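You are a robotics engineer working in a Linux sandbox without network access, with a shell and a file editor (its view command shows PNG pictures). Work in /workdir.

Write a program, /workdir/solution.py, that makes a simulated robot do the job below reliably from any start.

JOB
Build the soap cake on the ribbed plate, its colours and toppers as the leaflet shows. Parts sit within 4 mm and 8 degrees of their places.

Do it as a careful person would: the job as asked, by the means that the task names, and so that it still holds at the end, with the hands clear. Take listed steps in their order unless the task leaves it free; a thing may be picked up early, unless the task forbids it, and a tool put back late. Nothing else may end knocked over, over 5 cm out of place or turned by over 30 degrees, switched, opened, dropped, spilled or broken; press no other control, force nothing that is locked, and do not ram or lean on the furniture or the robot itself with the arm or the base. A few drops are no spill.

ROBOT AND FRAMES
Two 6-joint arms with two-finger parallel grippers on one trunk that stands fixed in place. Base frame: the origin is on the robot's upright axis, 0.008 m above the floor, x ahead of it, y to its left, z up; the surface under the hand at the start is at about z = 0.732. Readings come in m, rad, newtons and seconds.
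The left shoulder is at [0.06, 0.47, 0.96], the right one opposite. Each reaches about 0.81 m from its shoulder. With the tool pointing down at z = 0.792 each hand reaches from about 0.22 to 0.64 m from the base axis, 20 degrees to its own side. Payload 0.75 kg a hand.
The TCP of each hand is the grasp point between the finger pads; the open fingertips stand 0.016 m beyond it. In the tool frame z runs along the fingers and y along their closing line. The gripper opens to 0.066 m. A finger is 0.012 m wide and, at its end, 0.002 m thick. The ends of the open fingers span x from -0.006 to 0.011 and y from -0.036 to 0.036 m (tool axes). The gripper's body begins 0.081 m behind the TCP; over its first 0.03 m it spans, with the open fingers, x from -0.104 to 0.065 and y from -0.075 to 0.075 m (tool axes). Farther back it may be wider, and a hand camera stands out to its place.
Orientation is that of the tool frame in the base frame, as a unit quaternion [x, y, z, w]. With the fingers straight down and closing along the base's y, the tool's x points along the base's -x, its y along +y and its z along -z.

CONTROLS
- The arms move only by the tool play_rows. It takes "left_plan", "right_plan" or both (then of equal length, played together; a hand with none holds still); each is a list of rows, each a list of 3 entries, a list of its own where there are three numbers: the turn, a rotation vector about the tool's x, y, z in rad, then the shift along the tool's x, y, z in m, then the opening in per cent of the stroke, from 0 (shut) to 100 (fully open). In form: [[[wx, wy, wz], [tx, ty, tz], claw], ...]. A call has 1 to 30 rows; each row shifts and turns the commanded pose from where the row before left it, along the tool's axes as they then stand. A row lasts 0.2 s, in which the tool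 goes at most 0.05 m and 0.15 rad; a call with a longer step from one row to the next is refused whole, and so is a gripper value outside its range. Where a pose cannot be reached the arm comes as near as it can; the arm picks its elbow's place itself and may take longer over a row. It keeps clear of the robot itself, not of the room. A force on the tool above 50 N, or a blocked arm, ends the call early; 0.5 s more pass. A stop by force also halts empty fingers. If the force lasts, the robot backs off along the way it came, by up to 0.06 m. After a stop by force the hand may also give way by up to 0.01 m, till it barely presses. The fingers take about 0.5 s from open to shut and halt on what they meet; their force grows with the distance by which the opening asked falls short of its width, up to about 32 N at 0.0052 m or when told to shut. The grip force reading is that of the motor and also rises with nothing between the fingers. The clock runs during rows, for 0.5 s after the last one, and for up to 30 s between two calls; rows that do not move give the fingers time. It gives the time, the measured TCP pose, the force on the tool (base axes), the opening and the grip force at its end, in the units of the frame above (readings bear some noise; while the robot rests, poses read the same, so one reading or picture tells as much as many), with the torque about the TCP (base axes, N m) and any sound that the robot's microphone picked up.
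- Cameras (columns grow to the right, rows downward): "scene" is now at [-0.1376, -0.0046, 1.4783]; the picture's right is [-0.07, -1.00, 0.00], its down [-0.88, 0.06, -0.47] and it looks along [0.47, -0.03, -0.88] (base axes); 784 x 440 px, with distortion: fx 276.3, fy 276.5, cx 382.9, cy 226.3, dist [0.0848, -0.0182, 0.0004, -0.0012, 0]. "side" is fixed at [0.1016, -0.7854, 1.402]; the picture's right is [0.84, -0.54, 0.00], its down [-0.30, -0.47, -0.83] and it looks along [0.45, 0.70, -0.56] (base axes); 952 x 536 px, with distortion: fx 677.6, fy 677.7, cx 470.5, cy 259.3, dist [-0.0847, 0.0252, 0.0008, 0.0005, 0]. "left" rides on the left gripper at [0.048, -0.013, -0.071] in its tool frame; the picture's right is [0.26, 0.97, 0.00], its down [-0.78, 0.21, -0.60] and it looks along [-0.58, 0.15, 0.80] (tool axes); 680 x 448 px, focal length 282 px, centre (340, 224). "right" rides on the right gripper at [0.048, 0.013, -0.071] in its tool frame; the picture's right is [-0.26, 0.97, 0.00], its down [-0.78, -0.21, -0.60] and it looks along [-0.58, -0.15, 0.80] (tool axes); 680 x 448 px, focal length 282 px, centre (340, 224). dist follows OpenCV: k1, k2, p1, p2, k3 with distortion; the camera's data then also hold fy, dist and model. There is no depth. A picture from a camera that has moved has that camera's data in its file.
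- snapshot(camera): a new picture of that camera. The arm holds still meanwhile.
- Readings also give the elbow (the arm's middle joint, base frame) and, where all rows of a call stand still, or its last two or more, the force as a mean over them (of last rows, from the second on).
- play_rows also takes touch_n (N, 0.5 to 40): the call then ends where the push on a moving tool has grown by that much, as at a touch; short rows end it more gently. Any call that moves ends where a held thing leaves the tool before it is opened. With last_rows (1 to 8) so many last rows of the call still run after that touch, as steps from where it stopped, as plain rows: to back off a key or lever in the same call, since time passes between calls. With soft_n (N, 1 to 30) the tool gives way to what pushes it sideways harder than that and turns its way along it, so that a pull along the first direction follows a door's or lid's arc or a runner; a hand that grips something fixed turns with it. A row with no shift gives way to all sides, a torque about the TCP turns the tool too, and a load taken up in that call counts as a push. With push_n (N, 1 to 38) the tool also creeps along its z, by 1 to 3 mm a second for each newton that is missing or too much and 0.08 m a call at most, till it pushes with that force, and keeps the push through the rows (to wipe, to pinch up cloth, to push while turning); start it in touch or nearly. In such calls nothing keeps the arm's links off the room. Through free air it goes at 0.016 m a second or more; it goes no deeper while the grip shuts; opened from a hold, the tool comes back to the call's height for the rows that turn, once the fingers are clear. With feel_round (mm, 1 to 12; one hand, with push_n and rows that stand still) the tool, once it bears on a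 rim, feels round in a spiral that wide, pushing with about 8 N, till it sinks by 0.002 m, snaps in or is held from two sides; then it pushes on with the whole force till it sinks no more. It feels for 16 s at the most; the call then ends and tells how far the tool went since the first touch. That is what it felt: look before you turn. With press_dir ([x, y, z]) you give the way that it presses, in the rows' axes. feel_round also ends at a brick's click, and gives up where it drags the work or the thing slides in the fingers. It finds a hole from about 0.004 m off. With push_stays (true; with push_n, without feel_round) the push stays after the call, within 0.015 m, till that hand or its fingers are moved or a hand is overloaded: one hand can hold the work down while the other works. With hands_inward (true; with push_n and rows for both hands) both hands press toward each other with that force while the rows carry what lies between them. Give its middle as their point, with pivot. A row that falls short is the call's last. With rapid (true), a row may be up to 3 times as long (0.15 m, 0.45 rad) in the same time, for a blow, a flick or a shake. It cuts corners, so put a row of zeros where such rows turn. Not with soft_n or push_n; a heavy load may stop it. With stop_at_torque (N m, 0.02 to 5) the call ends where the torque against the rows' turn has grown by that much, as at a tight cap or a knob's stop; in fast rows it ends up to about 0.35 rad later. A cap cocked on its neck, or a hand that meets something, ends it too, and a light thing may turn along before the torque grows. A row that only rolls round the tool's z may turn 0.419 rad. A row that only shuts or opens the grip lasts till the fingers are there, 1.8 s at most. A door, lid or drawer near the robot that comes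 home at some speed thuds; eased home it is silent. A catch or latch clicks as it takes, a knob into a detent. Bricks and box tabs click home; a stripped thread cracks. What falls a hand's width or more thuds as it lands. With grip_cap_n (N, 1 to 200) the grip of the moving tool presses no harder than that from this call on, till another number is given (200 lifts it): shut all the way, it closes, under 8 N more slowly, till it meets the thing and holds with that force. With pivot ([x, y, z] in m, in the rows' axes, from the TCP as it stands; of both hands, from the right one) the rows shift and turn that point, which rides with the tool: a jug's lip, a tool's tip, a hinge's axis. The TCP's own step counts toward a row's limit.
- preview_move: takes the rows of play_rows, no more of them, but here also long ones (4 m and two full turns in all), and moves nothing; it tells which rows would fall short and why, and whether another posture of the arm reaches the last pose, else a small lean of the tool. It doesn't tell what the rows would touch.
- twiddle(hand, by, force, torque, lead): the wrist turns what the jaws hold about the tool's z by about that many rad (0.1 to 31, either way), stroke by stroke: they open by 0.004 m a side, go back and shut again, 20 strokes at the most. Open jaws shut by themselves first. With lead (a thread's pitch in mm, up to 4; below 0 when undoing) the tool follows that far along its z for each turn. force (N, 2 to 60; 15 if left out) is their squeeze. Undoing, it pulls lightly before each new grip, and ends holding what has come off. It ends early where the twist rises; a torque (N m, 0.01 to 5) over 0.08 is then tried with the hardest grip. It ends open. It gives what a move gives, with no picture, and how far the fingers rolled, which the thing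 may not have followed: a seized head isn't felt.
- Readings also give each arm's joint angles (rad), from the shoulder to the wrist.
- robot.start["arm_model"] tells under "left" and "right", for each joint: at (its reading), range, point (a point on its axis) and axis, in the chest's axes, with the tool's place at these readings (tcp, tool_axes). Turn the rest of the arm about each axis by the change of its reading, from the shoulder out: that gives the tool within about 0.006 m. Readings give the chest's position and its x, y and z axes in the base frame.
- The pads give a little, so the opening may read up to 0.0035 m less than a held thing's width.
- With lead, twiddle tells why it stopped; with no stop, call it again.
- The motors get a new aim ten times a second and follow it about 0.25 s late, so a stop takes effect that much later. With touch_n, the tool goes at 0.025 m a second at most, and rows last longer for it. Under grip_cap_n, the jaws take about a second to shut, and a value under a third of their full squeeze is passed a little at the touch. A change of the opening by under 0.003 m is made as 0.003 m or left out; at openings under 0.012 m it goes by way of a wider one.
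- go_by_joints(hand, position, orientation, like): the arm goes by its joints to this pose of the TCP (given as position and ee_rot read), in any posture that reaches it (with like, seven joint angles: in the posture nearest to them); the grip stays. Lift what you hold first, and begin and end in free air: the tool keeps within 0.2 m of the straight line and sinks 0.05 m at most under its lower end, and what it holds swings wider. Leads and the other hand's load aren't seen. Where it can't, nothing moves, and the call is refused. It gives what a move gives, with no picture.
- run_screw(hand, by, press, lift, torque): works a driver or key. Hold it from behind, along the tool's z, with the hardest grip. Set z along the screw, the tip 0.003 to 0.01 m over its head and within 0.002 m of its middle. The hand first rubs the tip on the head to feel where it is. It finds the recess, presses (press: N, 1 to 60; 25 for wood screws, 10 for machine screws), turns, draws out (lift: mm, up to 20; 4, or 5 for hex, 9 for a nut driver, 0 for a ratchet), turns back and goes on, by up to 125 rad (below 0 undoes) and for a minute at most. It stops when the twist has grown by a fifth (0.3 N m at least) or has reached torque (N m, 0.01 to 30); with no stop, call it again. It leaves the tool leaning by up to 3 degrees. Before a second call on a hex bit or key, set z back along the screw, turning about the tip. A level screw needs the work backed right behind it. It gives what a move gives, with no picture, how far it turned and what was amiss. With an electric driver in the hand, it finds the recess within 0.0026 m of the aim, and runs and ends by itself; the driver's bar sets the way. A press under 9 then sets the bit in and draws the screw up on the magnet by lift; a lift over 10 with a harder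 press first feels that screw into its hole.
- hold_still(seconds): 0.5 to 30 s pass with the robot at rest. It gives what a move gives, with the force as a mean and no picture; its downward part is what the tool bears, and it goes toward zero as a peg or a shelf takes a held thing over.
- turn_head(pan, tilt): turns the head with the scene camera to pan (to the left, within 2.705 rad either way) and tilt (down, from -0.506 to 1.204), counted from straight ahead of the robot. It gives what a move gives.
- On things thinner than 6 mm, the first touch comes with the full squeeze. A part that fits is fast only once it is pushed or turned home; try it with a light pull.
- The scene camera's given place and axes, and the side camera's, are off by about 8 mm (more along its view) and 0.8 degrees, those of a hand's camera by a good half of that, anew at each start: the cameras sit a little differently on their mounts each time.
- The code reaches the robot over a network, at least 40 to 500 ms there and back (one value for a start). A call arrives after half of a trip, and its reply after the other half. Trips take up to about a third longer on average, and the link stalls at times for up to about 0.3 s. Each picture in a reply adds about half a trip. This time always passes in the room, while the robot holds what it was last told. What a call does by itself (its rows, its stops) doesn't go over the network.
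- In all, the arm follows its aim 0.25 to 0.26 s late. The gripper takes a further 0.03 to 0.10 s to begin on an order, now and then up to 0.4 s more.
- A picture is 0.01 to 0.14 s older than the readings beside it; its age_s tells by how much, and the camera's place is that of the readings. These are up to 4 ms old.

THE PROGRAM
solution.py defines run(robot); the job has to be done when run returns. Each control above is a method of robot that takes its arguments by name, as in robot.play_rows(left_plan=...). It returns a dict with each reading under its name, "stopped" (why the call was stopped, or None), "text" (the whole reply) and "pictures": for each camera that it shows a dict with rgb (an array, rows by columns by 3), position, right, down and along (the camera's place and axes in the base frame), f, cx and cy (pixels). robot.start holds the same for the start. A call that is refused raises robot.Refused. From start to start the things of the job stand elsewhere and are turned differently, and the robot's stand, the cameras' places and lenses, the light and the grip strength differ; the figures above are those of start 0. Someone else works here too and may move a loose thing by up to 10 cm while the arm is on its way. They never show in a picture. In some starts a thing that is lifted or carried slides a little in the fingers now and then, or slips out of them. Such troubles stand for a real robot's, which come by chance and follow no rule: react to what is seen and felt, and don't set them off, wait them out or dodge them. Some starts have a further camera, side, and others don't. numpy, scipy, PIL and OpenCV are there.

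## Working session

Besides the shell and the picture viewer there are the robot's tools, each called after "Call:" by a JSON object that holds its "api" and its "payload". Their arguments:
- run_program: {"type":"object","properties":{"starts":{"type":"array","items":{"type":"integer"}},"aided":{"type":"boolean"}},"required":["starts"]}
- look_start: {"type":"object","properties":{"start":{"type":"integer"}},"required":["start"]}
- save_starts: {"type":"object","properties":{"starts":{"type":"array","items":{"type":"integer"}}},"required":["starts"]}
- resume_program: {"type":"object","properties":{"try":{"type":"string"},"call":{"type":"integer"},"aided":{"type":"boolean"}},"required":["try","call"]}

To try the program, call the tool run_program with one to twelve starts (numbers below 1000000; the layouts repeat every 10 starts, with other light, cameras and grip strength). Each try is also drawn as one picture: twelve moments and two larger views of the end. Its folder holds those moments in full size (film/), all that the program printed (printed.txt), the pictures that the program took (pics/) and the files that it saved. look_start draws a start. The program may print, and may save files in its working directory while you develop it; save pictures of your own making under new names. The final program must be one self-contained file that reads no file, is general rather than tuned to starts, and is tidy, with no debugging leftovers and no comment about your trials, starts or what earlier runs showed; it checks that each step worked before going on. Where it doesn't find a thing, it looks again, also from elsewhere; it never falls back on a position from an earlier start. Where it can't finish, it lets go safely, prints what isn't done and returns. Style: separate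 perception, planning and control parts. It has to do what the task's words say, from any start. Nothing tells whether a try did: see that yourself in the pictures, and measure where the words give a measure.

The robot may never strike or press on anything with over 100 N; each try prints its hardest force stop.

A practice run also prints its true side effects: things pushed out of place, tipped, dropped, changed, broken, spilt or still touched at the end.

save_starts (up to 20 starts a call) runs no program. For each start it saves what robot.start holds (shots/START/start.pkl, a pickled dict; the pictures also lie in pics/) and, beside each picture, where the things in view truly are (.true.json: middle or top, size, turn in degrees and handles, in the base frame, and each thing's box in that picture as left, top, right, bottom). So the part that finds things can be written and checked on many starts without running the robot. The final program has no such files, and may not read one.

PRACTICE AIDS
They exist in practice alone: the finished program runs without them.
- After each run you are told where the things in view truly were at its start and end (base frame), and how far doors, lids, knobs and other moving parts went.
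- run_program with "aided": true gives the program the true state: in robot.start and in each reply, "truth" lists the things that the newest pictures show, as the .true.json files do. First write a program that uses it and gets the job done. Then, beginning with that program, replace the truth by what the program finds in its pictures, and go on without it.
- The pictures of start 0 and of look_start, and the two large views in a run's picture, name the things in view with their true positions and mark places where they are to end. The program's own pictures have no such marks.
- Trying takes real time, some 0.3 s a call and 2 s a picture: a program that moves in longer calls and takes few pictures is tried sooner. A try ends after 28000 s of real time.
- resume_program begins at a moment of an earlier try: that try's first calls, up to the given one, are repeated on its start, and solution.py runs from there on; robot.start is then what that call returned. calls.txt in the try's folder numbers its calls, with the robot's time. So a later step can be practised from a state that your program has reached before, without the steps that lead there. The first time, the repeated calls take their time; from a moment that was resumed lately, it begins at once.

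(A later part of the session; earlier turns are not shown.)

```bash
cd /workdir && cat src/50_planning.py
```

```text
# =============================================================================
# Planning: places, grasps and clearances
# =============================================================================

RELAY_COST = 6.0        # of setting a part down on the way and taking it anew
PLATFORM = Thing(Shape("platform", [box((-0.4, 0.185), (-0.62, 0.62), (0, 0.838))]
                       + [box((-0.02, 0.14), (y - 0.08, y + 0.08), (0, 1.02)) for y in (-0.47, 0.47)],
                       []), "white", np.eye(4))


def carrier_of(place, world):
    """The thing that a place is on; None if that is not there yet."""
    if place.name not in HEADS:
        return world.plate
    return next((part for other, part in world.built.items()
                 if other.slot == place.slot and other.name not in HEADS), None)


def seat_of(place, world):
    """The pose of a part that sits in its place."""
    size = world.scale * MM
    carrier = carrier_of(place, world)
    if place.name in HEADS:
        return carrier.pose @ shift((carrier.shape.height - PEG["height"] * size) * Z)
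    floor = carrier.pose @ shift(PLATE["floor"] * size * Z)
    if place.name == "wedge":
        return floor @ turn(2, place.slot * np.pi / 4) @ shift(WEDGE["hole_at"] * size * X)
    return floor


def socket_depth(place, world):
    """How far a part goes down from where it could first catch on an edge."""
    depths = {"wedge": PLATE["rim"] - PLATE["floor"], "core": WEDGE["height"]}
    return depths.get(place.name, PEG["height"]) * world.scale * MM


@cache
def hand_points():
    """Points on the shut hand, the way each moves as it opens, and the room each should have."""
    def grid(*spans):
        return np.array(list(product(*(np.linspace(*span) for span in spans)))) * MM

    blade, root = finger_solids(0)[:2]
    up = np.r_[np.linspace(0, 0.45, 10), 0.6, 0.8][:, None, None]
    finger = np.vstack([*(blade.corners[:4] * (1 - up) + blade.corners[4:] * up), root.corners,
                        grid((-10, 10, 2), (40, 40, 1), (-40, -40, 1))])
    body = np.vstack([grid((40, 68, 3), (-28, 28, 4), (-90, -60, 2)),         # camera
                      grid((-25, 25, 3), (-75, 75, 7), (-68, -68, 1)),        # rail
                      grid((-110, -45, 4), (-25, 25, 3), (-76, -76, 1)),      # bracket
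                      grid((-110, -110, 1), (-25, 25, 2), (-135, -105, 2)),
                      *(ring(6) * 0.045 + z * Z for z in (-0.14, -0.2))])     # wrist
    points = np.vstack([finger, finger * [1, -1, 1], body])
    opens = np.outer(np.repeat([0.5, -0.5, 0], [len(finger), len(finger), len(body)]), Y)
    return points, opens, np.interp(PAD[2] - points[:, 2], [0.015, 0.075], [0.5 * MM, 6 * MM])


def gaps(points, things, level):
    """Distance of points from the table and from things, as far as that is small."""
    flat = points.reshape(-1, 3)
    gap = np.minimum(flat[:, 2] - level, 0.03)
    for thing in [*things, PLATFORM]:
        corners = thing.corners
        near = np.flatnonzero(flat[:, 2] < corners[:, 2].max() + 0.03)
        near = near[((flat[near] > corners.min(0) - 0.03) & (flat[near] < corners.max(0) + 0.03)).all(1)]
        gap[near] = np.minimum(gap[near], thing.distance(flat[near]))
    return gap.reshape(points.shape[:-1])


def spare_room(tools, openings, things, level, load=()):
    """For each tool pose, the hand's least distance from anything, beyond what it needs."""
    points, opens, needed = hand_points()
    points = points + opens * np.reshape(openings, (-1, 1, 1))
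    turned, places = np.swapaxes(tools[:, :3, :3], 1, 2), tools[:, None, :3, 3]
    room = (gaps(points @ turned + places, things, level) - needed).min(1)
    return np.minimum(room, gaps(load @ turned + places, things, level).min(1)) if len(load) else room


def posture_cost(q):
    """How awkward postures are; infinite for those that the arm cannot take."""
    shoulder, elbow, forearm, wrist, roll = np.moveaxis(q[..., 1:], -1, 0)
    cost = ((0.6 - elbow).clip(0) / 0.2) ** 2 + ((0.55 - wrist).clip(0) / 0.2) ** 2
    cost += 0.15 * forearm ** 2 + 0.05 * roll ** 2 + ((wrist - 1.7).clip(0) / 0.3) ** 2
    folded = (wrist > 1.55) & (np.abs(roll) > 2.2)
    cost += ((shoulder - 1.13).clip(0) / 0.04) ** 2
    margin = np.array([0.06, 0, 0.06, 0.06, 0.04, 0.06])
    within = ((q > JOINT_MIN + margin) & (q < JOINT_MAX - margin)).all(-1)
    return np.where(within & ~folded, cost, np.inf)


@dataclass(eq=False)
class Grasp:
    pose: np.ndarray        # of the tool, in the part's frame
    width: float
    family: tuple           # grasps of one family differ only by their lean
    lean: int               # degrees from the part's axis; positive puts the camera low
    cost: float


def grasps_of(shape, scale):
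    size, grasps = scale * MM, []

    def add(family, bearing, tip, width, lean, cost, skew=0, beyond=0):
        pose = about(tip, turn(2, bearing) @ turn(0, skew * DEG)) @ tool_pose(tip, 0, lean * DEG)
        grasps.append(Grasp(pose @ shift(beyond * Z), width, (family, bearing, skew), lean, cost))

    if shape.name in HEADS:
        radius, height = max(HEADS[shape.name])
        height = 19 if shape.name == "berry" else height
        for lean in (*range(-100, 101, 10), 45):
            add(0, 0, height * size * Z, 2 * radius * size, lean, 0, beyond=3 * MM)
        for lean, short in product((45, 48, 51), (0.1, 0.25, 0.4)):     # at the end of the reach
            add(1, 0, height * size * Z, 2 * radius * size, lean, 10 + 30 * short,
                beyond=-short * radius * size)
        return grasps
    for lean in range(-170, 181, 10):
        cost = (np.sin((lean - 10) * DEG) / 0.6) ** 2
        if shape.name == "core":
            height = shape.height / 2 + (shape.height / 2 - 9 * MM) * np.cos(lean * DEG)
            add(0, 0, height * Z, 2 * CORE["radius"] * size, lean, cost)
            continue
        middle = ((WEDGE["inner"] + WEDGE["outer"]) / 2 - WEDGE["hole_at"]) * size * X
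        width = (WEDGE["outer"] - WEDGE["inner"]) * size
        tip = middle + (shape.height / 2 + 7 * size * np.cos(lean * DEG)) * Z
        for bearing in (np.pi / 2, -np.pi / 2):
            for skew in (0, 6, -6) if abs(lean) <= 50 else (0,):
                add(0, bearing, tip, width, lean, cost + abs(skew) / 6, skew)
                if abs(lean) <= 50:
                    add(1, bearing, middle + (shape.height - 10 * MM) * Z, width, lean,
                        cost + abs(skew) / 6 + 1, skew)
            for face in shape.undersides[2:4]:
                far = shape.corners[np.argmin(shape.corners @ face)] * [1, 1, 0]
                across = np.ptp(shape.corners @ face)
                add(2, bearing + heading(face), far + face * across / 2 + tip[2] * Z, across, lean,
                    cost + 1.5)
    return grasps


def nearest_grasp(grasps, shape, in_hand):
    """Which of the grasps is most like the way a part sits in the hand."""
    axes = slice(0, 3) if shape.period else slice(2, 3)
    return int(np.argmin([np.linalg.norm(grasp.pose[axes, :3] - in_hand[:3, axes].T)
                          + 10 * length(inv(grasp.pose)[:3, 3] - in_hand[:3, 3]) for grasp in grasps]))


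def holding(shape, pose, in_hand, like):
    """The tool pose, as much like another as it can be, that holds a shape in a pose."""
    return least_move(shape, like @ in_hand, pose) @ like


def opening_for(width, taking):
    return np.minimum(width + (18 if taking else 8) * MM, STROKE)


# =============================================================================
# Planning: which hand takes a part how, and where it sets it down
# =============================================================================

@dataclass
class Stand:
    """A hand at a part, to take it or to set it down."""
    side: str
    grasp: Grasp
    tool: np.ndarray
    q: np.ndarray
    cost: float


class Stands:
    """All the ways in which either hand can hold a part that is in one of some poses."""

    def __init__(self, models, shape, grasps, poses, taking):
        spins = turn(2, np.arange(0, 1 if shape.period else 360, 15) * DEG)
        holds = spins[:, None] @ np.array([grasp.pose for grasp in grasps])
        slopes = np.einsum("pi,sgij->psgj", poses[:, 2, :3], holds[..., :3, 1:3])
        level = np.abs(slopes[..., 0]) < (0.4 if shape.period else 0.14)
        pose, spin, grasp = np.nonzero(level & (slopes[..., 1] < -0.6))
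        tools = poses[pose] @ holds[spin, grasp]
        q = np.array([model.postures(tools) for model in models])
        cost = posture_cost(q) + np.array([each.cost for each in grasps])[grasp] / 2
        cost += (0.8 + tools[:, 2, 2]).clip(0) * 8
        self.arm, kept = np.nonzero(np.isfinite(cost))
        self.pose, self.grasp, self.tool = pose[kept], grasp[kept], tools[kept]
        self.q, self.cost = q[self.arm, kept], cost[self.arm, kept]
        self.hold = self.arm * len(grasps) + self.grasp
        self.opening = opening_for(np.array([each.width for each in grasps]), taking)[self.grasp]
        self.unchecked = np.ones(len(kept), bool)

    def check(self, chosen, things, level):
        """Add the cost of tight room to the chosen ones; tells whether that changed anything."""
        chosen = np.flatnonzero(chosen & self.unchecked)
        room = spare_room(self.tool[chosen], self.opening[chosen], things, level)
        tight = (1 - room / (5 * MM)).clip(0)
        self.cost[chosen] += np.where(room < -2 * MM, np.inf, 2 * tight ** 2 + 8 * (room < 0))
        self.unchecked[chosen] = False
        return len(chosen) > 0


def least(count, index, values):
    result = np.full(count, np.inf)
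    np.minimum.at(result, index, values)
    return result


class Transfer:
    """The cheapest chain of grasps that brings a part to its seat, by way of the table if need be."""

    def __init__(self, models, world, thing, seat, shunned):
        self.models, self.world, self.thing, self.shunned = models, world, thing, shunned
        self.others = world.others(thing)
        self.grasps = grasps_of(thing.shape, world.scale)
        self.holds = len(models) * len(self.grasps)
        self.leans = np.array([grasp.lean for grasp in self.grasps])
        self.goal = self.stands(np.zeros((0, 4, 4)) if seat is None else seat[None], taking=False)
        self.goal.check(True, self.others, world.level)
        if thing.shape.name in HEADS:       # the camera has to look in under the head at the peg
            self.goal.cost += (30 - self.leans[self.goal.grasp]).clip(0, 45) * 0.2
        self.finish = least(self.holds, self.goal.hold, self.goal.cost)

    def stands(self, poses, taking):
        stands = Stands(self.models, self.thing.shape, self.grasps, poses, taking)
        for side, q in self.shunned:
            same_arm = stands.arm == [model.side for model in self.models].index(side)
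            stands.cost += 3 * same_arm * (np.abs(stands.q - q).max(1, initial=0) < 0.15)
        return stands

    @cached_property
    def relay_poses(self):
        """Ways to lie on free spots of the table, and what speaks against each."""
        world, shape = self.world, self.thing.shape
        spots = world.table_spots(0.02)
        reach = np.array([length((spots - model.shoulder)[:, :2]) for model in self.models])
        room = np.min([other.distance(spots + 8 * MM * Z) for other in [*self.others, PLATFORM]], 0)
        cost = ((shape.radius + 0.04 - room).clip(0) / 0.025) ** 2
        cost += 2 * length(spots - self.thing.centre) + 2 * length(spots - world.plate.centre)
        cost[(room < 0.9 * shape.radius + 0.006) | (reach.min(0) > 0.66)] = np.inf
        rank = cost + 8 * (reach.max(0) - 0.6).clip(0, 0.15)
        rests = np.concatenate(shape.rests(16))
        poses, costs = [np.zeros((0, 4, 4))], [[]]
        while len(poses) <= 14 and np.isfinite(rank.min()):
            best = rank.argmin()
            poses.append(shift(spots[best]) @ rests)
            costs.append(cost[best] + (tilt_of(rests) > 0.1))
            rank[length(spots - spots[best]) < 0.07] = np.inf
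        return np.concatenate(poses), np.concatenate(costs)

    @cached_property
    def relay(self):
        return self.stands(self.relay_poses[0], taking=True)

    @cached_property
    def tipping(self):
        """Cost of holding a part one way and setting it down as if held in another."""
        families = [grasp.family for grasp in self.grasps]
        family = np.array([families.index(each) for each in families])
        tip = np.abs(wrap(self.leans - self.leans[:, None], 360))
        allowed = (family == family[:, None]) & (tip <= (0 if self.thing.shape.name in HEADS else 20))
        same_arm = np.kron(np.eye(len(self.models)), allowed) > 0
        return np.where(same_arm, np.tile(tip * 0.25, (len(self.models),) * 2), np.inf)

    def chain(self, first):
        """The best hold to begin with, given what each costs; its total; the first relay stand."""
        direct = first + self.finish
        if direct.min() <= first.min() + RELAY_COST + 2:
            return direct.argmin(), direct.min(), None
        relay, spot_costs = self.relay, self.relay_poses[1]
        for _ in range(60):
            holding, layers = self.finish, []
            for _ in range(3):
                lying = least(len(spot_costs), relay.pose, relay.cost + holding[relay.hold])
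                if not len(self.goal.cost):
                    lying[:] = 0
                putting = relay.cost + (lying + spot_costs)[relay.pose] + RELAY_COST
                layers.append((holding, putting))
                holding = np.minimum(holding, (least(self.holds, relay.hold, putting)
                                               + self.tipping).min(1))
            total, start = (first + holding).min(), (first + holding).argmin()
            hold, stops = start, []
            for fewer, putting in reversed(layers):
                if holding[hold] < fewer[hold]:
                    stops.append((putting + self.tipping[hold, relay.hold]).argmin())
                    there = relay.pose == relay.pose[stops[-1]]
                    hold = relay.hold[there][(relay.cost + fewer[relay.hold])[there].argmin()]
                holding = fewer
            if not relay.check(np.isin(relay.pose, relay.pose[stops]), self.others, self.world.level):
                return start, total, stops[0] if stops else None
        return 0, np.inf, None

    def stand(self, stands, index, hold, cost):
        return Stand(self.models[stands.arm[index]].side, self.grasps[hold % len(self.grasps)],
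                     stands.tool[index], stands.q[index], cost)

    def ways_to_take(self, thing):
        start = self.stands(thing.pose[None], taking=True)
        start.check(True, self.world.others(thing), self.world.level)
        return start, least(self.holds, start.hold, start.cost)

    def take(self):
        """How to take the part from where it lies; None if no chain leads on from there."""
        start, costs = self.ways_to_take(self.thing)
        hold, total, _ = self.chain(costs)
        if np.isinf(total):
            return None
        return self.stand(start, np.where(start.hold == hold, start.cost, np.inf).argmin(), hold, total)

    def put(self, side, in_hand):
        """Where to take the held part next, and whether that is its seat."""
        first = np.full(self.holds, np.inf)
        arm = [model.side for model in self.models].index(side)
        first[arm * len(self.grasps) + nearest_grasp(self.grasps, self.thing.shape, in_hand)] = 0
        hold, total, stop = self.chain(first)
        if np.isinf(total):
            return None, False
        if stop is not None:
            return self.stand(self.relay, stop, hold, total), False
        index = np.where(self.goal.hold == hold, self.goal.cost, np.inf).argmin()
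        return self.stand(self.goal, index, hold, total), True


def release_pose(place, world):
    """Where a part is let go: toppers drop the last bit, so the fingers stay off the cake."""
    return seat_of(place, world) @ shift((3 * MM if place.name in HEADS else 0) * Z)


def pair_up(models, world, parts, places):
    """Parts with places, in the pairing that needs the fewest relays, the hardest place first."""
    transfers = [Transfer(models, world, parts[0], release_pose(place, world), []) for place in places]
    takes = [transfers[0].ways_to_take(part)[1] for part in parts]
    costs = np.array([[min((take + transfer.finish).min(), 3 * RELAY_COST)
                       - 30 * (length(part.centre - seat_of(place, world)[:3, 3]) < 0.036)
                       for place, transfer in zip(places, transfers)]
                      for part, take in zip(parts, takes)])
    pairs = sorted(zip(*linear_sum_assignment(costs)), key=lambda pair: -transfers[pair[1]].finish.min())
    return [(parts[i], places[j]) for i, j in pairs]


# =============================================================================
# Planning: viewpoints and routes
# =============================================================================

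def viewpoints(model, world, targets, distances, rng, leans=(0, 45)):
    """Safe postures, chosen by chance, from which the hand's camera looks at one of the targets."""
    count = 1500
    tools = tool_pose(PAD, rng.uniform(-np.pi, np.pi, count), rng.uniform(*leans, count) * DEG,
                      rng.normal(0, 1.2, count))
    rays = unit(np.outer(rng.uniform(-0.35, -0.2, count), X) + 0.15 * model.outward * Y + Z)
    aims = tools @ shift(model.mount[:3, 3] + rays * rng.uniform(*distances, (count, 1)))
    tools = shift(rng.choice(targets, count) - aims[:, :3, 3]) @ tools
    q = model.postures(tools)
    easy = np.flatnonzero(posture_cost(q) < 1)[:300]
    return q[easy[spare_room(tools[easy], STROKE, world.things, world.level + 0.075) > 0.02]]


def varied_viewpoints(model, world, count, rng):
    """Postures that look at the plate and differ as much as they can, in a short tour."""
    q = viewpoints(model, world, [world.plate.centre], (0.21, 0.36), rng)
    chosen = [q[0]] if len(q) else []
    while 0 < len(chosen) < count:
        apart = length((q[:, None] - chosen) * [4, 3, 3, 1.5, 2, 1]).min(1)
        chosen.append(q[apart.argmax()])
    return sorted(chosen, key=lambda posture: posture[5] + posture[3])


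def best_viewpoint(models, world, points, weights, within, rng, leans=(0, 45)):
    """The arm and posture that see the most of some points from nearer than `within`."""
    best, best_worth = None, 0
    for model in models:
        for q in viewpoints(model, world, points, (0.6 * within, 0.9 * within), rng, leans)[:40]:
            camera = Camera(model.camera(q), fingers=Thing(OPEN_FINGERS, "white", model.tool(q)))
            near = length(points - camera.eye) < within
            seen = camera.shows(points[near], world.things, -MM)
            worth = weights[near][seen].sum() * (1 - 0.1 * posture_cost(q))
            if worth > best_worth:
                best, best_worth = (model.side, q), worth
    return best


def route(model, start, goal, opening, things, level, load=()):
    """Postures from one to another, arching up and drawing in as far as is needed to stay clear."""
    share = np.linspace(0, 1, 25)[:, None]
    bump, tries = np.sin(np.pi * share) ** 0.7, []
    for lift, draw in ((0, 0), (0.05, 0), (0.12, 0), (0.22, 0), (0.15, 0.2), (0.25, 0.45), (0.4, 0.6)):
        path = start + (goal - start) * share + bump * [0, -lift - draw, 1.3 * draw, 0, 0, 0]
        tools = np.array([model.tool(q) for q in path])
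        room = spare_room(tools, opening, things, level + 0.04, load)
        short = np.minimum(0.015, np.linspace(room[0], room[-1], len(room))) - room
        tries.append((short.max(), path[1:]))
        if short.max() < 2 * MM:
            break
    return min(tries, key=lambda pair: pair[0])[1]
```

```bash
cd /workdir && cat src/60_control.py src/70_scouting.py
```

```text
# =============================================================================
# Control: moving the arms and the head
# =============================================================================

class Lag:
    """Learns how far beyond its goal each joint has to be commanded.

    That is the sum of a drifting offset, a share of the joint's load, and its friction.
    """
    NOISE = np.array([1.7, 3.5, 3, 3, 3, 3]) * 1e-3

    def __init__(self):
        self.terms = np.transpose([[0, -7, 0, 0, 0, 0], [0, -2, -2, 0, 0, 0],
                                   [1.5, 15, 5, 1, 1, 1]]) * 1e-3
        spread = np.transpose([[4, 6, 5, 4, 4, 4], [0, 1, 1.5, 0, 0, 0], [1, 4, 3, 1, 1, 1]]) * 1e-3
        self.doubt = spread[:, :, None] ** 2 * np.eye(3)

    def predict(self, torque, way):
        return self.terms[:, 0] + self.terms[:, 1] * torque + self.terms[:, 2] * way

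    def learn(self, torque, way, lag, travelled):
        self.doubt[:, 0, 0] += 0.0007 ** 2 + 0.003 ** 2 * travelled
        causes = np.column_stack([np.ones(6), torque, way])
        spread = np.einsum("jab,jb->ja", self.doubt, causes)
        gain = spread * ((np.abs(way) == 1) / ((spread * causes).sum(1) + self.NOISE ** 2))[:, None]
        self.terms += gain * (lag - self.predict(torque, way)).clip(-0.02, 0.02)[:, None]
        self.doubt -= gain[:, :, None] * spread[:, None]


class Arm:
    """One arm. Its poses are true ones; it works out what the motors have to be told."""

    def __init__(self, robot, side):
        self.robot, self.side = robot, side
        self.model, self.lag = ArmModel(side, robot.start), Lag()
        self.light = None                   # how its camera sees colours
        self.load = self.in_hand = None     # the held part, and its pose in the tool frame
        self.opening = STROKE
        self.read(robot.start)
        self.command, self.in_step, self.parked = self.q, False, False

    def read(self, reply):
        position, quaternion, joints, self.width = (
            reply[f"{self.side}_{name}"] for name in ("position", "ee_rot", "joint angles", "grip_width"))
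        pose = shift(position)
        pose[:3, :3] = Rotation.from_quat(quaternion).as_matrix()
        self.update(self.model.sharpen(np.delete(joints, 2) * self.model.signs, pose, 2e-3, 3e-4))

    def update(self, q):
        self.q, self.tool = q, self.model.tool(q)
        if self.load:
            self.load.pose = self.tool @ self.in_hand

    def look(self):
        picture = self.robot.snapshot(camera=self.side)["pictures"][self.side]
        self.update(self.model.sharpen(self.q, camera_pose(picture) @ inv(self.model.mount), 3e-4, 1e-4))
        fingers = Thing(fingers_shape(self.width), "white", self.tool)
        return View(picture, self.model.camera(self.q), self.light, fingers)

    def play(self, commands, **options):
        rows, claw = [], float(np.clip(100 * self.opening / STROKE, 0, 100))
        for command in np.clip(commands, JOINT_MIN, JOINT_MAX):
            stride = length((self.model.nominal(command) - self.model.nominal(self.command))[:3, 3])
            count = int(max(stride / 0.035, np.abs(command - self.command).sum() / 0.145)) + 2
            poses = np.array([self.model.nominal(q) for q in np.linspace(self.command, command, count)])
            steps = [untwist(step).tolist() for step in inv(poses[:-1]) @ poses[1:]]
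            rows += [[step[:3], step[3:], claw] for step in steps]
            self.command = command
        self.parked = False
        for first in range(0, len(rows), 30):
            reply = self.robot.play_rows(**{f"{self.side}_plan": rows[first:first + 30]}, **options)
            self.read(reply)
            if reply["stopped"]:
                self.command = self.q + self.lag.predict(self.model.gravity(self.q), 0)
                self.in_step = False
                raise Trouble(f"the {self.side} arm was stopped: {reply['stopped']}")

    def get_in_step(self):
        """Rows are relative, so the commanded pose has to be set anew once it is in doubt."""
        pose = self.model.nominal(self.command)
        with suppress(self.robot.Refused):
            reply = self.robot.go_by_joints(
                hand=self.side, position=pose[:3, 3].tolist(),
                orientation=Rotation.from_matrix(pose[:3, :3]).as_quat().tolist(),
                like=np.insert(self.command * self.model.signs, 2, 0).tolist())
            self.read(reply)
            self.in_step = not reply["stopped"]

    def follow(self, path, free=True):
        """Go through some postures; `free` tells that the hand touches nothing at the end."""
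        start, way, commands = self.q, np.zeros(6), []
        for before, q in zip([start, *path], path):
            way, torque = np.clip(way + (q - before) / 0.001, -1, 1), self.model.gravity(q)
            commands.append(q + self.lag.predict(torque, way))
        self.play(commands)
        if free:
            self.lag.learn(torque, way, self.command - self.q, length(self.q - start))
            self.in_step &= np.abs(self.q - path[-1]).max() < 0.03

    def line_to(self, tool, point=PAD):
        """Postures that take a point of the tool along a straight line."""
        spin = untwist(inv(self.tool) @ tool) * [1, 1, 1, 0, 0, 0]
        way = carry(tool, point) - carry(self.tool, point)
        path = [self.q]
        for share in np.linspace(0, 1, int(length(way) / (8 * MM) + length(spin) / 0.1) + 2)[1:]:
            pose = shift(share * way) @ self.tool @ about(point, twist(share * spin))
            path.append(self.model.solve(pose, path[-1], point))
        return path[1:]

    def glide(self, tool, point=PAD, free=True):
        self.follow(self.line_to(tool, point), free)

    def align(self, tool, point, tolerance, tries=5):
        """Glide, and correct till the point is in place; gives what it still misses by."""
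        for _ in range(tries):
            self.glide(tool, point)
            miss = carry(self.tool, point) - carry(tool, point)
            if length(miss * [1, 1, 0.4]) < tolerance:
                break
        return miss

    def rise(self, height):
        self.glide(shift(height * Z) @ self.tool)

    def grip(self):
        """Shut the fingers gently, then firmly."""
        self.opening = 0
        for force in (6, 20):
            self.play([self.command], grip_cap_n=force)

    def release(self):
        self.load, self.opening = None, opening_for(self.width, taking=False)
        self.play([self.command])


class Body:
    """Both arms and the head. One arm works at a time, and the other waits aside."""

    def __init__(self, robot, world):
        self.robot, self.world = robot, world
        self.arms = {side: Arm(robot, side) for side in ("left", "right")}
        self.models = [arm.model for arm in self.arms.values()]
        self.head_error = np.eye(4)

    def move(self, arm, q):
        load = carry(arm.in_hand, arm.load.shape.corners) if arm.load else ()
        arm.follow(route(arm.model, arm.q, q, max(arm.width, arm.opening),
                         self.world.others(arm.load), self.world.level, load))
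        if not arm.in_step:
            arm.get_in_step()

    def park(self, but=None):
        for arm in self.arms.values():
            if arm is not but and not arm.parked:
                self.move(arm, arm.model.postures(tool_pose([0.25, 0.62 * arm.model.outward, 0.98], 0, 0)))
                arm.parked = True

    def travel(self, arm, q):
        self.park(but=arm)
        self.move(arm, q)

    def look_from(self, side, q):
        self.travel(self.arms[side], q)
        return self.arms[side].look()

    def overview(self, pan=0.0, tilt=0.85):
        """The head camera's view of the table, with both arms out of the way."""
        self.park()
        self.robot.turn_head(pan=pan, tilt=tilt)
        picture = self.robot.snapshot(camera="scene")["pictures"]["scene"]
        view = View(picture, camera_pose(picture) @ self.head_error)
        view.measure_light(self.world.plate.centre, 0.26)
        return view


# =============================================================================
# Control: looking round
# =============================================================================

GAZES = [(0.0, 0.85), (0.15, 0.95), (-0.15, 0.75), (0.0, 1.05), (0.3, 0.8), (-0.3, 0.9)]


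class Scout:
    """Moves the cameras to find out what the job needs to know."""

    def __init__(self, body):
        self.body, self.world = body, body.world
        self.rng = np.random.default_rng(0)

    def get_bearings(self):
        """Find plate and leaflet, calibrate the arms on the plate, and take stock of the table."""
        for gaze in GAZES:
            if self.find_landmarks(self.body.overview(*gaze)) and self.calibrate_cameras(gaze):
                return
        raise Trouble("the plate and the leaflet were not found")

    def find_landmarks(self, view):
        world = self.world
        world.leaflet = find_leaflet(view, world.level)
        if not (world.leaflet and world.find_cake(view, height_doubt=25)):
            return False
        world.rescale(stand_on(world.plate, view.eye, world.level))
        return True

    def sight_plate_all_round(self, arm):
        plate, sightings = self.world.plate, []
        for q in varied_viewpoints(arm.model, self.world, 10, self.rng):
            view = self.body.look_from(arm.side, q)
            with suppress(Trouble):
                view.measure_light(plate.centre, 0.2)
                sightings.append(sight_plate(arm.model, arm.q, view, plate))
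        return list(filter(None, sightings))

    def calibrate_cameras(self, gaze):
        """Tells whether it worked; it does not if the plate was moved meanwhile."""
        body, world = self.body, self.world
        rough, sightings = world.plate.pose, []
        for arm in body.arms.values():
            own = self.sight_plate_all_round(arm)
            if len(own) < 7:
                return False
            arm.light = np.median([sighting.view.light for sighting in own], axis=0)
            sightings += own
        view = body.overview(*gaze)
        if not world.find_cake(view) or length((world.plate.pose - rough)[:2, 3]) > 5 * MM:
            return False
        pose = calibrate(body.models, sightings, rough)[0]
        sightings += filter(None, [sight_fingers(each.model, each.q, each.view) for each in sightings[::3]])
        pose, factor, misfits = calibrate(body.models, sightings, pose)
        error = aim_error(view, world.plate.pose[:3, 3], pose[:3, 3], factor)
        body.head_error, view.pose = body.head_error @ error, view.pose @ error
        world.rescale(factor)
        world.plate.pose, world.level = pose, pose[2, 3]
        world.leaflet = find_leaflet(view, world.level) or world.leaflet
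        world.table = view.on_level(table_outline(view), world.level)
        world.review(view)
        return np.percentile(misfits, 75) < 6

    def read_leaflet(self):
        """The steps of the leaflet, each as the places that it fills; two readings must agree."""
        world, readings = self.world, []
        reader = LeafletReader(world.leaflet)
        for _ in range(30):
            targets = reader.targets()
            viewpoint = best_viewpoint(self.body.models, world, targets, np.ones(len(targets)), 0.42,
                                       self.rng, leans=(15, 60))
            if viewpoint:
                reader.read(self.body.look_from(*viewpoint), world.others(world.leaflet))
            if not reader.unread:
                steps, reader = reader.steps(), LeafletReader(world.leaflet)
                if steps and steps in readings:
                    return steps
                readings.append(steps)
        raise Trouble("the leaflet could not be read")

    def survey(self):
        """A new look at the whole table, after something was not as expected."""
        for gaze in GAZES:
            view = self.body.overview(*gaze)
            if self.world.find_cake(view):
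                self.world.review(view)
                return view
        raise Trouble("the plate is not to be seen")

    def search(self, kind):
        """Look for a part with the head, then with the hands, first where the head cannot see."""
        world, overview = self.world, self.survey()
        spots = world.table_spots(0.025, inset=-0.06) + 0.015 * Z
        spots = spots[(PLATFORM.distance(spots) > 0.01) & (world.leaflet.distance(spots) > 0)]
        weights = np.where(overview.shows(spots, world.things, 12 * MM), 1.0, 3.0)
        for _ in range(16):
            if world.parts(kind):
                return
            viewpoint = best_viewpoint(self.body.models, world, spots, weights, 0.33, self.rng)
            if viewpoint:
                view = self.body.look_from(*viewpoint)
                world.review(view)
                weights[view.shows(spots, world.things, 0) & (length(spots - view.eye) < 0.33)] *= 0.1
        if not world.parts(kind):
            raise Trouble("no {} {} is to be found".format(*kind))
```

```bash
cd /workdir && cat src/75_handling.py src/80_job.py exp/dev.py
```

```text
# =============================================================================
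# Control: taking parts and putting them in place
# =============================================================================

def backed(tool, distance):
    """A tool pose drawn back and up, so that its camera still sees where it was."""
    return shift(distance * unit(Z - tool[:3, 2])) @ tool


class Handler:
    """Takes and places parts, and checks each move with the hand's camera."""

    def __init__(self, body):
        self.body, self.world = body, body.world
        self.shunned = []       # postures in which something has gone wrong

    @contextmanager
    def trying(self, stand):
        try:
            yield self.body.arms[stand.side]
        except Trouble:
            self.shunned.append((stand.side, stand.q))
            raise

    def transfer(self, part, place):
        seat = release_pose(place, self.world) if place else None
        return Transfer(self.body.models, self.world, part, seat, self.shunned)

    def hover(self, arm, tool, near):
        self.body.travel(arm, arm.model.solve(tool, near))
        return arm.look()

    def take(self, part, place):
        """Take a part so that it can go on to its place; with no place, just to move it away."""
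        for _ in range(4):
            stand = self.transfer(part, place).take()
            if stand is None:
                raise Blocked(part, place)
            with self.trying(stand) as arm:
                arm.opening = opening_for(stand.grasp.width, taking=True)
                expected, view = part.pose, self.hover(arm, backed(stand.tool, 0.065), stand.q)
                part = self.world.find_again(view, part)
                move = least_move(part.shape, expected, part.pose)
                change = untwist(inv(stand.tool) @ move @ stand.tool)
                if length(change[:3]) < 8 * DEG and length(change[3:]) < 6 * MM:
                    self.close_in(arm, part, move @ stand.tool, view)
                    return self.lift(arm, part, stand.grasp.width)
        raise Trouble(f"the {part.shape.name} seems to lie differently at each look")

    def close_in(self, arm, part, tool, view):
        """Bring the open fingers round a part, looking at it again on the way."""
        views, top = [view], part.corners[:, 2].max()
        above = (top + 5 * MM - carry(tool, PAD)[2]) / unit(Z - tool[:3, 2])[2]
        for distance in (above, 0):
            arm.align(backed(tool, distance), PAD, 2 * MM, tries=3)
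            views.append(arm.look())
            before = part.pose
            if not fit(views, [part], self.world.things, rest_doubt(part, self.world.level, 3), 6).good:
                raise Trouble(f"the {part.shape.name} is no longer where it was")
            tool = least_move(part.shape, before, part.pose) @ tool
        if length(arm.align(tool, PAD, 1.0 * MM)) > 4.5 * MM:
            raise Trouble(f"the fingers do not get round the {part.shape.name}")

    def lift(self, arm, part, width):
        arm.grip()
        if abs(arm.width + 2 * MM - width) > 6 * MM:
            raise Trouble(f"the fingers did not close on the {part.shape.name} as planned")
        arm.load, arm.in_hand = part, centred(part.shape, inv(arm.tool) @ part.pose)
        self.world.forget(part)
        self.world.held = [part]
        arm.rise(0.055)
        self.check_load(arm, arm.look())

    def check_load(self, arm, view):
        """Measure how the part sits in the fingers."""
        if not find_in_hand(view, arm.load, arm.tool, self.world.things):
            raise Trouble(f"the {arm.load.shape.name} is not in the fingers as it was")
        arm.in_hand = inv(arm.tool) @ arm.load.pose

    def deliver(self, arm, place):
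        """Bring the held part to its place, or to a spot from which it can be taken better."""
        stand, final = self.transfer(arm.load, place).put(arm.side, arm.in_hand)
        if stand is None:
            stand, final = self.transfer(arm.load, None).put(arm.side, arm.in_hand)
        if stand is None:
            raise Trouble(f"there is no room to set the {arm.load.shape.name} down")
        with self.trying(stand):
            if final:
                self.insert(arm, stand, place)
            else:
                self.set_down(arm, stand)

    def let_go(self, arm):
        self.world.held = []
        arm.release()
        arm.glide(backed(arm.tool, 0.06))
        return arm.look()

    def set_down(self, arm, stand):
        part, world = arm.load, self.world
        pose = stand.tool @ inv(stand.grasp.pose)

        def over_table(height):
            tool = holding(part.shape, pose, arm.in_hand, stand.tool)
            lowest = carry(tool @ arm.in_hand, part.shape.corners)[:, 2].min()
            return shift((world.level + height - lowest) * Z) @ tool

        view = self.hover(arm, backed(over_table(0), 0.07), stand.q)
        self.check_load(arm, view)
        world.review(view)
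        if spare_room(over_table(2 * MM)[None], opening_for(arm.width, taking=False), world.others(part),
                      world.level - 3 * MM, carry(arm.in_hand, part.shape.corners)) < -MM:
            raise Trouble("the spot is not free")
        arm.align(over_table(0.05), PAD, 3 * MM)
        arm.align(over_table(5 * MM), PAD, 1.5 * MM)
        arm.glide(over_table(-2 * MM), free=False)
        view = self.let_go(arm)
        part.pose, part.seen_from = at_rest(part.shape, part.pose, world.level), np.inf
        world.loose.append(part)
        world.review(view)

    def watch_cake(self, arm, view=None):
        """Measure the cake, and the held part, from where the hand is."""
        view = view or arm.look()
        if arm.load:
            self.check_load(arm, view)
        if not self.world.follow_cake(view, doubt(0.3, 1, 2, 2), 8).good:
            raise Trouble("the cake is not where it was")
        return view

    def insert(self, arm, stand, place):
        part, world = arm.load, self.world
        lip = socket_depth(place, world)

        def over_seat(height):
            pose = shift(height * Z) @ seat_of(place, world)
            return holding(part.shape, pose, arm.in_hand, stand.tool), arm.in_hand[:3, 3]

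        top = max(thing.corners[:, 2].max() for thing in world.cake)
        clear = max(top - seat_of(place, world)[2, 3], lip) + 12 * MM
        world.level_cake()
        self.watch_cake(arm, self.hover(arm, backed(over_seat(clear)[0], 0.02), stand.q))
        arm.align(*over_seat(clear), 1.5 * MM)
        arm.align(*over_seat(lip + 5 * MM), 1.5 * MM)
        for attempt in range(5):
            self.watch_cake(arm)
            arm.align(*over_seat(lip + 3 * MM), 0.8 * MM)
            self.work_in(arm, over_seat, lip, (1.2 + 0.4 * attempt) * MM)
            arm.glide(*over_seat(3 * MM if place.name in HEADS else -MM), free=False)
            self.watch_cake(arm)
            if (part.pose - seat_of(place, world))[2, 3] < 0.6 * lip:
                return self.confirm(arm, self.let_go(arm), part, place)
            arm.glide(*over_seat(lip + 6 * MM))
        raise Trouble(f"{place} does not go in")

    def work_in(self, arm, over_seat, lip, radius):
        """Lower the part past the socket's lip in small circles, so that it finds its way in."""
        upper, point = over_seat(lip + 1.5 * MM)
        ends = [arm.model.solve(tool, arm.q, point) for tool in (upper, over_seat(lip - 3 * MM)[0])]
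        share = np.linspace(0, 1, 28)
        circles = ring(7)[np.arange(28) % 7] * radius * np.minimum(1, 4 * (1 - share))[:, None]
        nimble = np.array([1, 0, 0.3, 1, 1, 0])
        rates = np.linalg.pinv(arm.model.jacobian(arm.q, point)[3:] * nimble, 0.05) * nimble[:, None]
        arm.follow(np.linspace(*ends, len(share)) + circles @ rates.T, free=False)

    def confirm(self, arm, view, part, place):
        """Count a part as built in only if the picture shows it in its place."""
        world = self.world
        part.pose = seat_of(place, world)
        world.loose.append(part)
        self.watch_cake(arm, view)
        if not is_seated(view, part, seat_of(place, world), world):
            world.forget(part)
            world.review(view)
            raise Trouble(f"{place} does not sit right")
        world.forget(part)
        world.built[place] = part

    def get_clear(self):
        """After trouble: open empty hands, and take them up from the work."""
        for arm in self.body.arms.values():
            if arm.load and arm.width < 5 * MM:
                arm.load, self.world.held = None, []
            if not arm.load and arm.opening == 0:
                arm.release()
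            height = carry(arm.tool, PAD)[2] - self.world.level
            if height < 0.13:
                arm.rise(0.14 - height)


# =============================================================================
# The job
# =============================================================================

TRIES_PER_PLACE = 14


class Job:
    """Goes through the leaflet's steps, always starting from what the cameras have shown."""

    def __init__(self, robot):
        self.world = World()
        self.body = Body(robot, self.world)
        self.scout, self.handler = Scout(self.body), Handler(self.body)
        self.steps = []
        self.tries = Counter()

    def open_places(self):
        """The unfilled places of the first step that is not finished."""
        for step in self.steps:
            places = [place for place in step if place not in self.world.built]
            if places:
                return places
        return []

    def advance(self, places):
        """Move one part: into a place, or a stage nearer to one."""
        world, place = self.world, places[0]
        if not world.held:
            if not world.parts(place.kind):
                self.scout.search(place.kind)
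            part, place = pair_up(self.body.models, world, world.parts(place.kind), places)[0]
            self.goal = place
            self.handler.take(part, place)
        arm = next(arm for arm in self.body.arms.values() if arm.load)
        self.handler.deliver(arm, self.goal)

    def build(self):
        troubled = False
        while places := self.open_places():
            self.tries[tuple(places)] += 1
            if self.tries[tuple(places)] > TRIES_PER_PLACE:
                raise Trouble(f"{places[0]} could not be put in")
            try:
                if troubled:
                    self.handler.get_clear()
                    self.scout.survey()
                else:
                    self.advance(places)
                troubled = False
            except Trouble as trouble:
                print(f"Trying again: {trouble}.")
                troubled = True

    def run(self):
        try:
            for arm in self.body.arms.values():
                arm.get_in_step()
            self.scout.get_bearings()
            self.steps = self.scout.read_leaflet()
            self.build()
            print("The cake is built.")
        except Trouble as trouble:
            print(f"Not finished: {trouble}.")
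        self.handler.get_clear()
        self.body.park()


def run(robot):
    Job(robot).run()


# ---- development only: logging ----
import pickle as _pk, time as _tm, traceback as _tb, sys as _sys
np.set_printoptions(linewidth=200,suppress=True,precision=3)
class _D: log=[]; job=None; n=0; truth=None; marks=[]
class _Rec:
    def __init__(s,r): s._r=r; s.start=r.start; s.Refused=r.Refused; _D.log=[('start',{},{k:v for k,v in r.start.items() if k!='pictures'})]; _D.n=0; _D.marks=[]
    def __getattr__(s,name):
        def call(**kw):
            w=_D.job.world
            if _D.log[-1][0]=='snapshot' and getattr(_D,'view',None) is not None:
                v=_D.view; _D.marks.append(dict(n=_D.n,where=_D.where,pose=v.pose,light=getattr(v,'light',None),scale=w.scale,level=w.level,things=[(t.shape.name,t.colour,t.pose,'held' if t in w.held else 'cake' if t in w.cake else 'loose') for t in w.things if t is not w.leaflet],tool=v.fingers[0].pose if v.fingers else None))
            _D.n+=1
            try: r=getattr(s._r,name)(**kw)
            except s.Refused as e: _D.log.append((name,kw,str(e))); _p('REFUSED',name,e); raise
            c=dict(r); c['pictures']={k:{a:b for a,b in p.items() if a!='rgb'} for k,p in r.get('pictures',{}).items()}
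            if name=='snapshot':
                _D.where='/'.join(f.name for f in _tb.extract_stack()[:-1] if f.name not in('call','look','run','build','advance','<module>','w') and f.filename.split('/')[-1][:2] in('so','60','70','75','80','<s'))
                if type(s._r).__name__=='Mock': cv2.imwrite('%03d_%s.png'%(_D.n,kw['camera']),r['pictures'][kw['camera']]['rgb'][:,:,::-1])
            if r.get('stopped'): _p('STOP',r['stopped'])
            _D.log.append((name,kw,c)); return r
        return call
def _p(*a): print('[%d]'%_D.n,*a,flush=True)
def _six(P): return (untwist(P)*np.r_[[1/DEG]*3,[1e3]*3]).round(1)
def _wrap(cls,name,before=None,after=None):
    f=getattr(cls,name) if cls else globals()[name]
    def w(*a,**k):
        b=before(*a,**k) if before else None; r=f(*a,**k)
        if after: after(r,b,*a,**k)
        return r
    setattr(cls,name,w) if cls else globals().__setitem__(name,w)
def _sd(s): return 'None' if s is None else '%s fam%s skew%d lean%d cost%.1f q%s'%(s.side,s.grasp.family[0],s.grasp.family[2],s.grasp.lean,s.cost,s.q.round(2))
_wrap(Job,'run',before=lambda s:setattr(_D,'job',s))
_wrap(View,'__init__',before=lambda s,*a,**k:setattr(_D,'view',s))
_wrap(None,'calibrate',after=lambda r,b,*a:_p('calib',r[0][:3,3],'yaw %.1f'%(heading(r[0][:,0])/DEG),'scale %.3f'%(r[1]*_D.job.world.scale),len(r[2]),'misfit',np.percentile(r[2],[50,75,100]).round(1)))
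_wrap(LeafletReader,'steps',after=lambda r,b,s:_p('steps',r and ' '.join(p[0].colour+''.join(str(x.slot)[0] for x in p) for p in r)))
_wrap(Handler,'take',before=lambda s,part,place,*a:_p('TAKE',place,part.kind,part.centre,'tilt %d'%(tilt_of(part.pose)/DEG)))
_wrap(Transfer,'take',after=lambda r,b,s:_p('  plan',_sd(r)))
_wrap(Transfer,'put',after=lambda r,b,*a:_p('  put',r[1],_sd(r[0])))
_wrap(Arm,'align',before=lambda *a,**k:_D.n,after=lambda r,b,*a,**k:_p('    align',(r*1e3).round(1),_D.n-b))
_wrap(Arm,'grip',after=lambda r,b,s:_p('  grip %.1f'%(s.width*1e3)))
_wrap(None,'fit',after=lambda r,b,*a,**k:setattr(_D,'fit',r))
_wrap(None,'find_in_hand',before=lambda v,p,*a:p.pose,after=lambda r,b,v,p,t,*a:_p('    inhand',bool(r),_six(shift(-PAD)@inv(t)@p.pose@inv(b)@t@shift(PAD)),'sup %.2f'%_D.fit.support,_D.fit.count))
def _rel():
    w=_D.job.world; g=getattr(_D,'place',None)
    return _six(inv(seat_of(g,w))@least_move(w.held[0].shape,seat_of(g,w),w.held[0].pose)@seat_of(g,w)) if w.held and g and carrier_of(g,w) else ''
_wrap(Handler,'insert',before=lambda s,a,st,p:setattr(_D,'place',p))
_wrap(Handler,'watch_cake',before=lambda s,*a:s.world.plate.pose,after=lambda r,b,s,*a:_p('    cake',_six(inv(b)@s.world.plate.pose),'sup %.2f'%_D.fit.support,_D.fit.count,'part',_rel()))
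_wrap(None,'is_seated',after=lambda r,b,v,p,s,w:_p('  SEATED',r,_six(inv(s)@least_move(p.shape,s,p.pose)@s),'sup %.2f'%_D.fit.support))
_run=run
def run(robot):
    t0=_tm.process_time(); _D.view=None
    try: _run(_Rec(robot))
    except Exception: _tb.print_exc(file=_sys.stdout)
    finally: _pk.dump((_D.log,_D.marks),open('log.pkl','wb')); _p('cpu %.0f'%(_tm.process_time()-t0))
```

```bash
cd /workdir && ls runs && wc runs/010_start3/printed.txt && sed -n 1,75p runs/010_start3/printed.txt | cut -c1-170
```

```text
003_start6
004_start0
005_start0
006_start0
007_start0
007_start3
007_start7
008_start0
009_start1
009_start2
009_start4
009_start5
009_start6
009_start8
009_start9
010_start3
  2273  56310 350976 runs/010_start3/printed.txt
[71] calib [ 0.49  -0.096  0.742] yaw -5.1 scale 0.999 20 misfit [1.1 1.3 1.7]
[71] calib [ 0.49  -0.096  0.742] yaw -5.1 scale 1.000 27 misfit [1.  1.2 1.7]
[76] steps pink26 purple37 yellow04 green15 brownN white0246 red1357 pinkN
[82] steps pink26 purple37 yellow04 green15 brownN white0246 red1357 pinkN
[82] TAKE the pink wedge in slot 2 ('pink', 'wedge') [ 0.333 -0.433  0.765] tilt 0
[82]   plan right fam0 skew0 lean10 cost0.5 q[ 0.07  0.28  2.27  0.17  0.75 -2.9 ]
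[86]   plan right fam0 skew0 lean10 cost0.5 q[ 0.09  0.27  2.28  0.17  0.75 -2.88]
[90]     align [0.4 0.6 0.7] 2
[92]     align [-1.2 -0.2 -2.5] 1
[94]     align [ 0.7 -0.2  0.3] 1
[96]   grip 51.9
[98]     inhand True [ 0.  -0.   0.1  0.1  0.  -0.2] sup 0.90 84
[98]   put True right fam0 skew0 lean10 cost0.0 q[ 0.8   1.08  0.68 -0.07  1.26  0.91]
[103]     inhand True [ 0.1  0.1  0.1 -0.  -0.   0.1] sup 0.88 82
[103]     cake [ 0.1 -0.   0.1  0.   0.1 -0.3] sup 0.92 156 part [ 0.3  0.2 -0.1  0.7  2.7 39. ]
[108]     align [-0.4  0.1 -3.1] 5
[110]     align [-0.6 -1.  -0.8] 2
[111]     inhand True [-0.2  0.1 -0.1  0.1  0.  -0.1] sup 0.92 86
[111]     cake [ 0.1  0.4 -0.5  0.4  0.1  0.1] sup 0.91 149 part [-0.   0.3  0.6 -1.3  1.8  9.9]
[116]     align [-0.1 -0.   1.3] 5
[119]     inhand True [-0.  -0.3  0.1 -0.   0.  -0.3] sup 0.92 86
[119]     cake [-0.2 -0.3  0.1 -0.2  0.6 -0.3] sup 0.92 142 part [-0.2 -0.6 -0.2  1.2 -1.5  1.1]
[122]     cake [-0.  -0.1  0.  -0.   0.2  0.4] sup 0.94 240 part 
[122]   SEATED True [ 0.4 -1.2  0.2  1.9 -0.7  0.6] sup 0.99
[122] TAKE the pink wedge in slot 6 ('pink', 'wedge') [0.343 0.07  0.765] tilt 0
[122]   plan right fam0 skew0 lean10 cost0.1 q[ 1.05  1.03  0.81  0.16  1.14 -0.55]
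[125]     align [ 0.2 -1.   0.7] 1
[127]     align [1.6 0.2 0.4] 1
[130]     align [ 0.5 -0.   1. ] 2
[132]   grip 51.9
[134]     inhand True [ 0.1 -0.1  0.1 -0.3  0.  -0.3] sup 0.91 85
[134]   put True right fam0 skew0 lean10 cost0.0 q[ 0.67  0.74  1.35 -0.08  0.92  0.83]
[136]     inhand True [ 0.2  0.1  0.   0.1 -0.  -0.2] sup 0.90 84
[136]     cake [-0.1 -0.1 -0.2 -0.  -0.7 -0.3] sup 0.95 125 part [-0.3 -0.   0.1  0.8  0.4 76. ]
[138]     align [-1.  -0.2 -0.9] 2
[139]     align [ 1.4 -0.2  0.7] 1
[140]     inhand True [-0.2 -0.1  0.  -0.   0.   0.1] sup 0.90 84
[140]     cake [-0.2  0.2 -0.3 -0.1  0.1 -0.2] sup 0.90 75 part [ 0.6  0.3  0.2  0.4  1.3 11.7]
[141]     align [-0.   0.1  0.5] 1
[144]     inhand True [-0.  -0.2 -0.1 -0.1 -0.   0.1] sup 0.90 84
[144]     cake [ 0.1  0.  -0.1 -0.7 -0.1  0.1] sup 0.77 77 part [ 0.2 -0.1  0.1 -0.8  1.   0.3]
[147]     cake [0.2 0.1 0.6 0.  0.  0.4] sup 0.93 166 part 
[147]   SEATED True [ 0.4  0.2 -0.4 -0.9 -0.2  0.1] sup 0.99
[147] TAKE the purple wedge in slot 7 ('purple', 'wedge') [ 0.57  -0.248  0.765] tilt 0
[147]   plan right fam0 skew0 lean0 cost0.1 q[0.39 0.94 0.98 0.08 1.21 0.31]
[150]     align [-0.2  0.3  1. ] 1
[152]     align [0.1 0.2 1.4] 1
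[154]     align [0.5 0.6 0.9] 1
[156]   grip 52.0
[158]     inhand True [-0.1 -0.  -0.1  0.6  0.  -0. ] sup 0.89 83
[158]   put True right fam0 skew0 lean0 cost0.1 q[ 0.6   0.99  0.84  0.08  1.3  -0.11]
[160]     inhand True [ 0.5  0.3  0.2  0.  -0.1  0. ] sup 0.85 79
[160]     cake [ 0.   0.3 -0.1  0.2 -0.1 -0.2] sup 0.92 150 part [ 0.  -1.1  0.1 -0.4 -0.4 77.3]
[164]     align [ 0.7 -0.5 -0.4] 4
[165]     align [ 0.7  0.9 -0.1] 1
[166]     inhand True [-0.2 -0.  -0.1  0.   0.  -0. ] sup 0.87 59
[166]     cake [ 0.  -0.   0.   0.2  0.1  0. ] sup 0.89 102 part [ 0.2  0.   0.1 -0.3  0.5 10.9]
[167]     align [-0.6 -0.  -1. ] 1
[170]     inhand True [ 0.2 -0.4  0.  -0.   0.  -0. ] sup 0.82 41
[170]     cake [-0.1  0.   0.1 -1.6 -0.4 -0.3] sup 0.92 98 part [ 0.1 -0.2 -0.2  0.9  0.8  0.4]
[173]     cake [-0.   0.1  0.  -0.1 -0.5  0.5] sup 0.94 203 part 
[173]   SEATED True [ 0.7 -0.4 -0.3  1.   1.1  0.3] sup 0.82
[173] TAKE the purple wedge in slot 3 ('purple', 'wedge') [0.614 0.119 0.765] tilt 0
[173]   plan left fam0 skew0 lean30 cost7.6 q[-0.45  1.04  0.88 -0.45  0.89  0.91]
[179]     align [ 0.9  0.7 -1.5] 1
[181]     align [-0.8  1.4  0.8] 1
[183]     align [ 0.   0.2 -0.1] 1
[185]   grip 51.9
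[187]     inhand True [ 0.1 -0.   0.1  0.  -0.1  0. ] sup 0.86 80
[187]   put False left fam0 skew0 lean30 cost7.4 q[-1.06  0.96  1.05  0.51  1.35 -2.06]
[190]     inhand True [-0.2 -0.1 -0.  -0.   0.   0. ] sup 0.87 81
[191]     align [-1.1 -1.8  0.5] 1
[194]     align [-0.  -0.  -1.4] 3
[198] TAKE the purple wedge in slot 3 ('purple', 'wedge') [0.4   0.06  0.765] tilt 0
[198]   plan right fam0 skew0 lean10 cost0.1 q[0.99 1.14 0.59 0.03 1.23 0.21]
```

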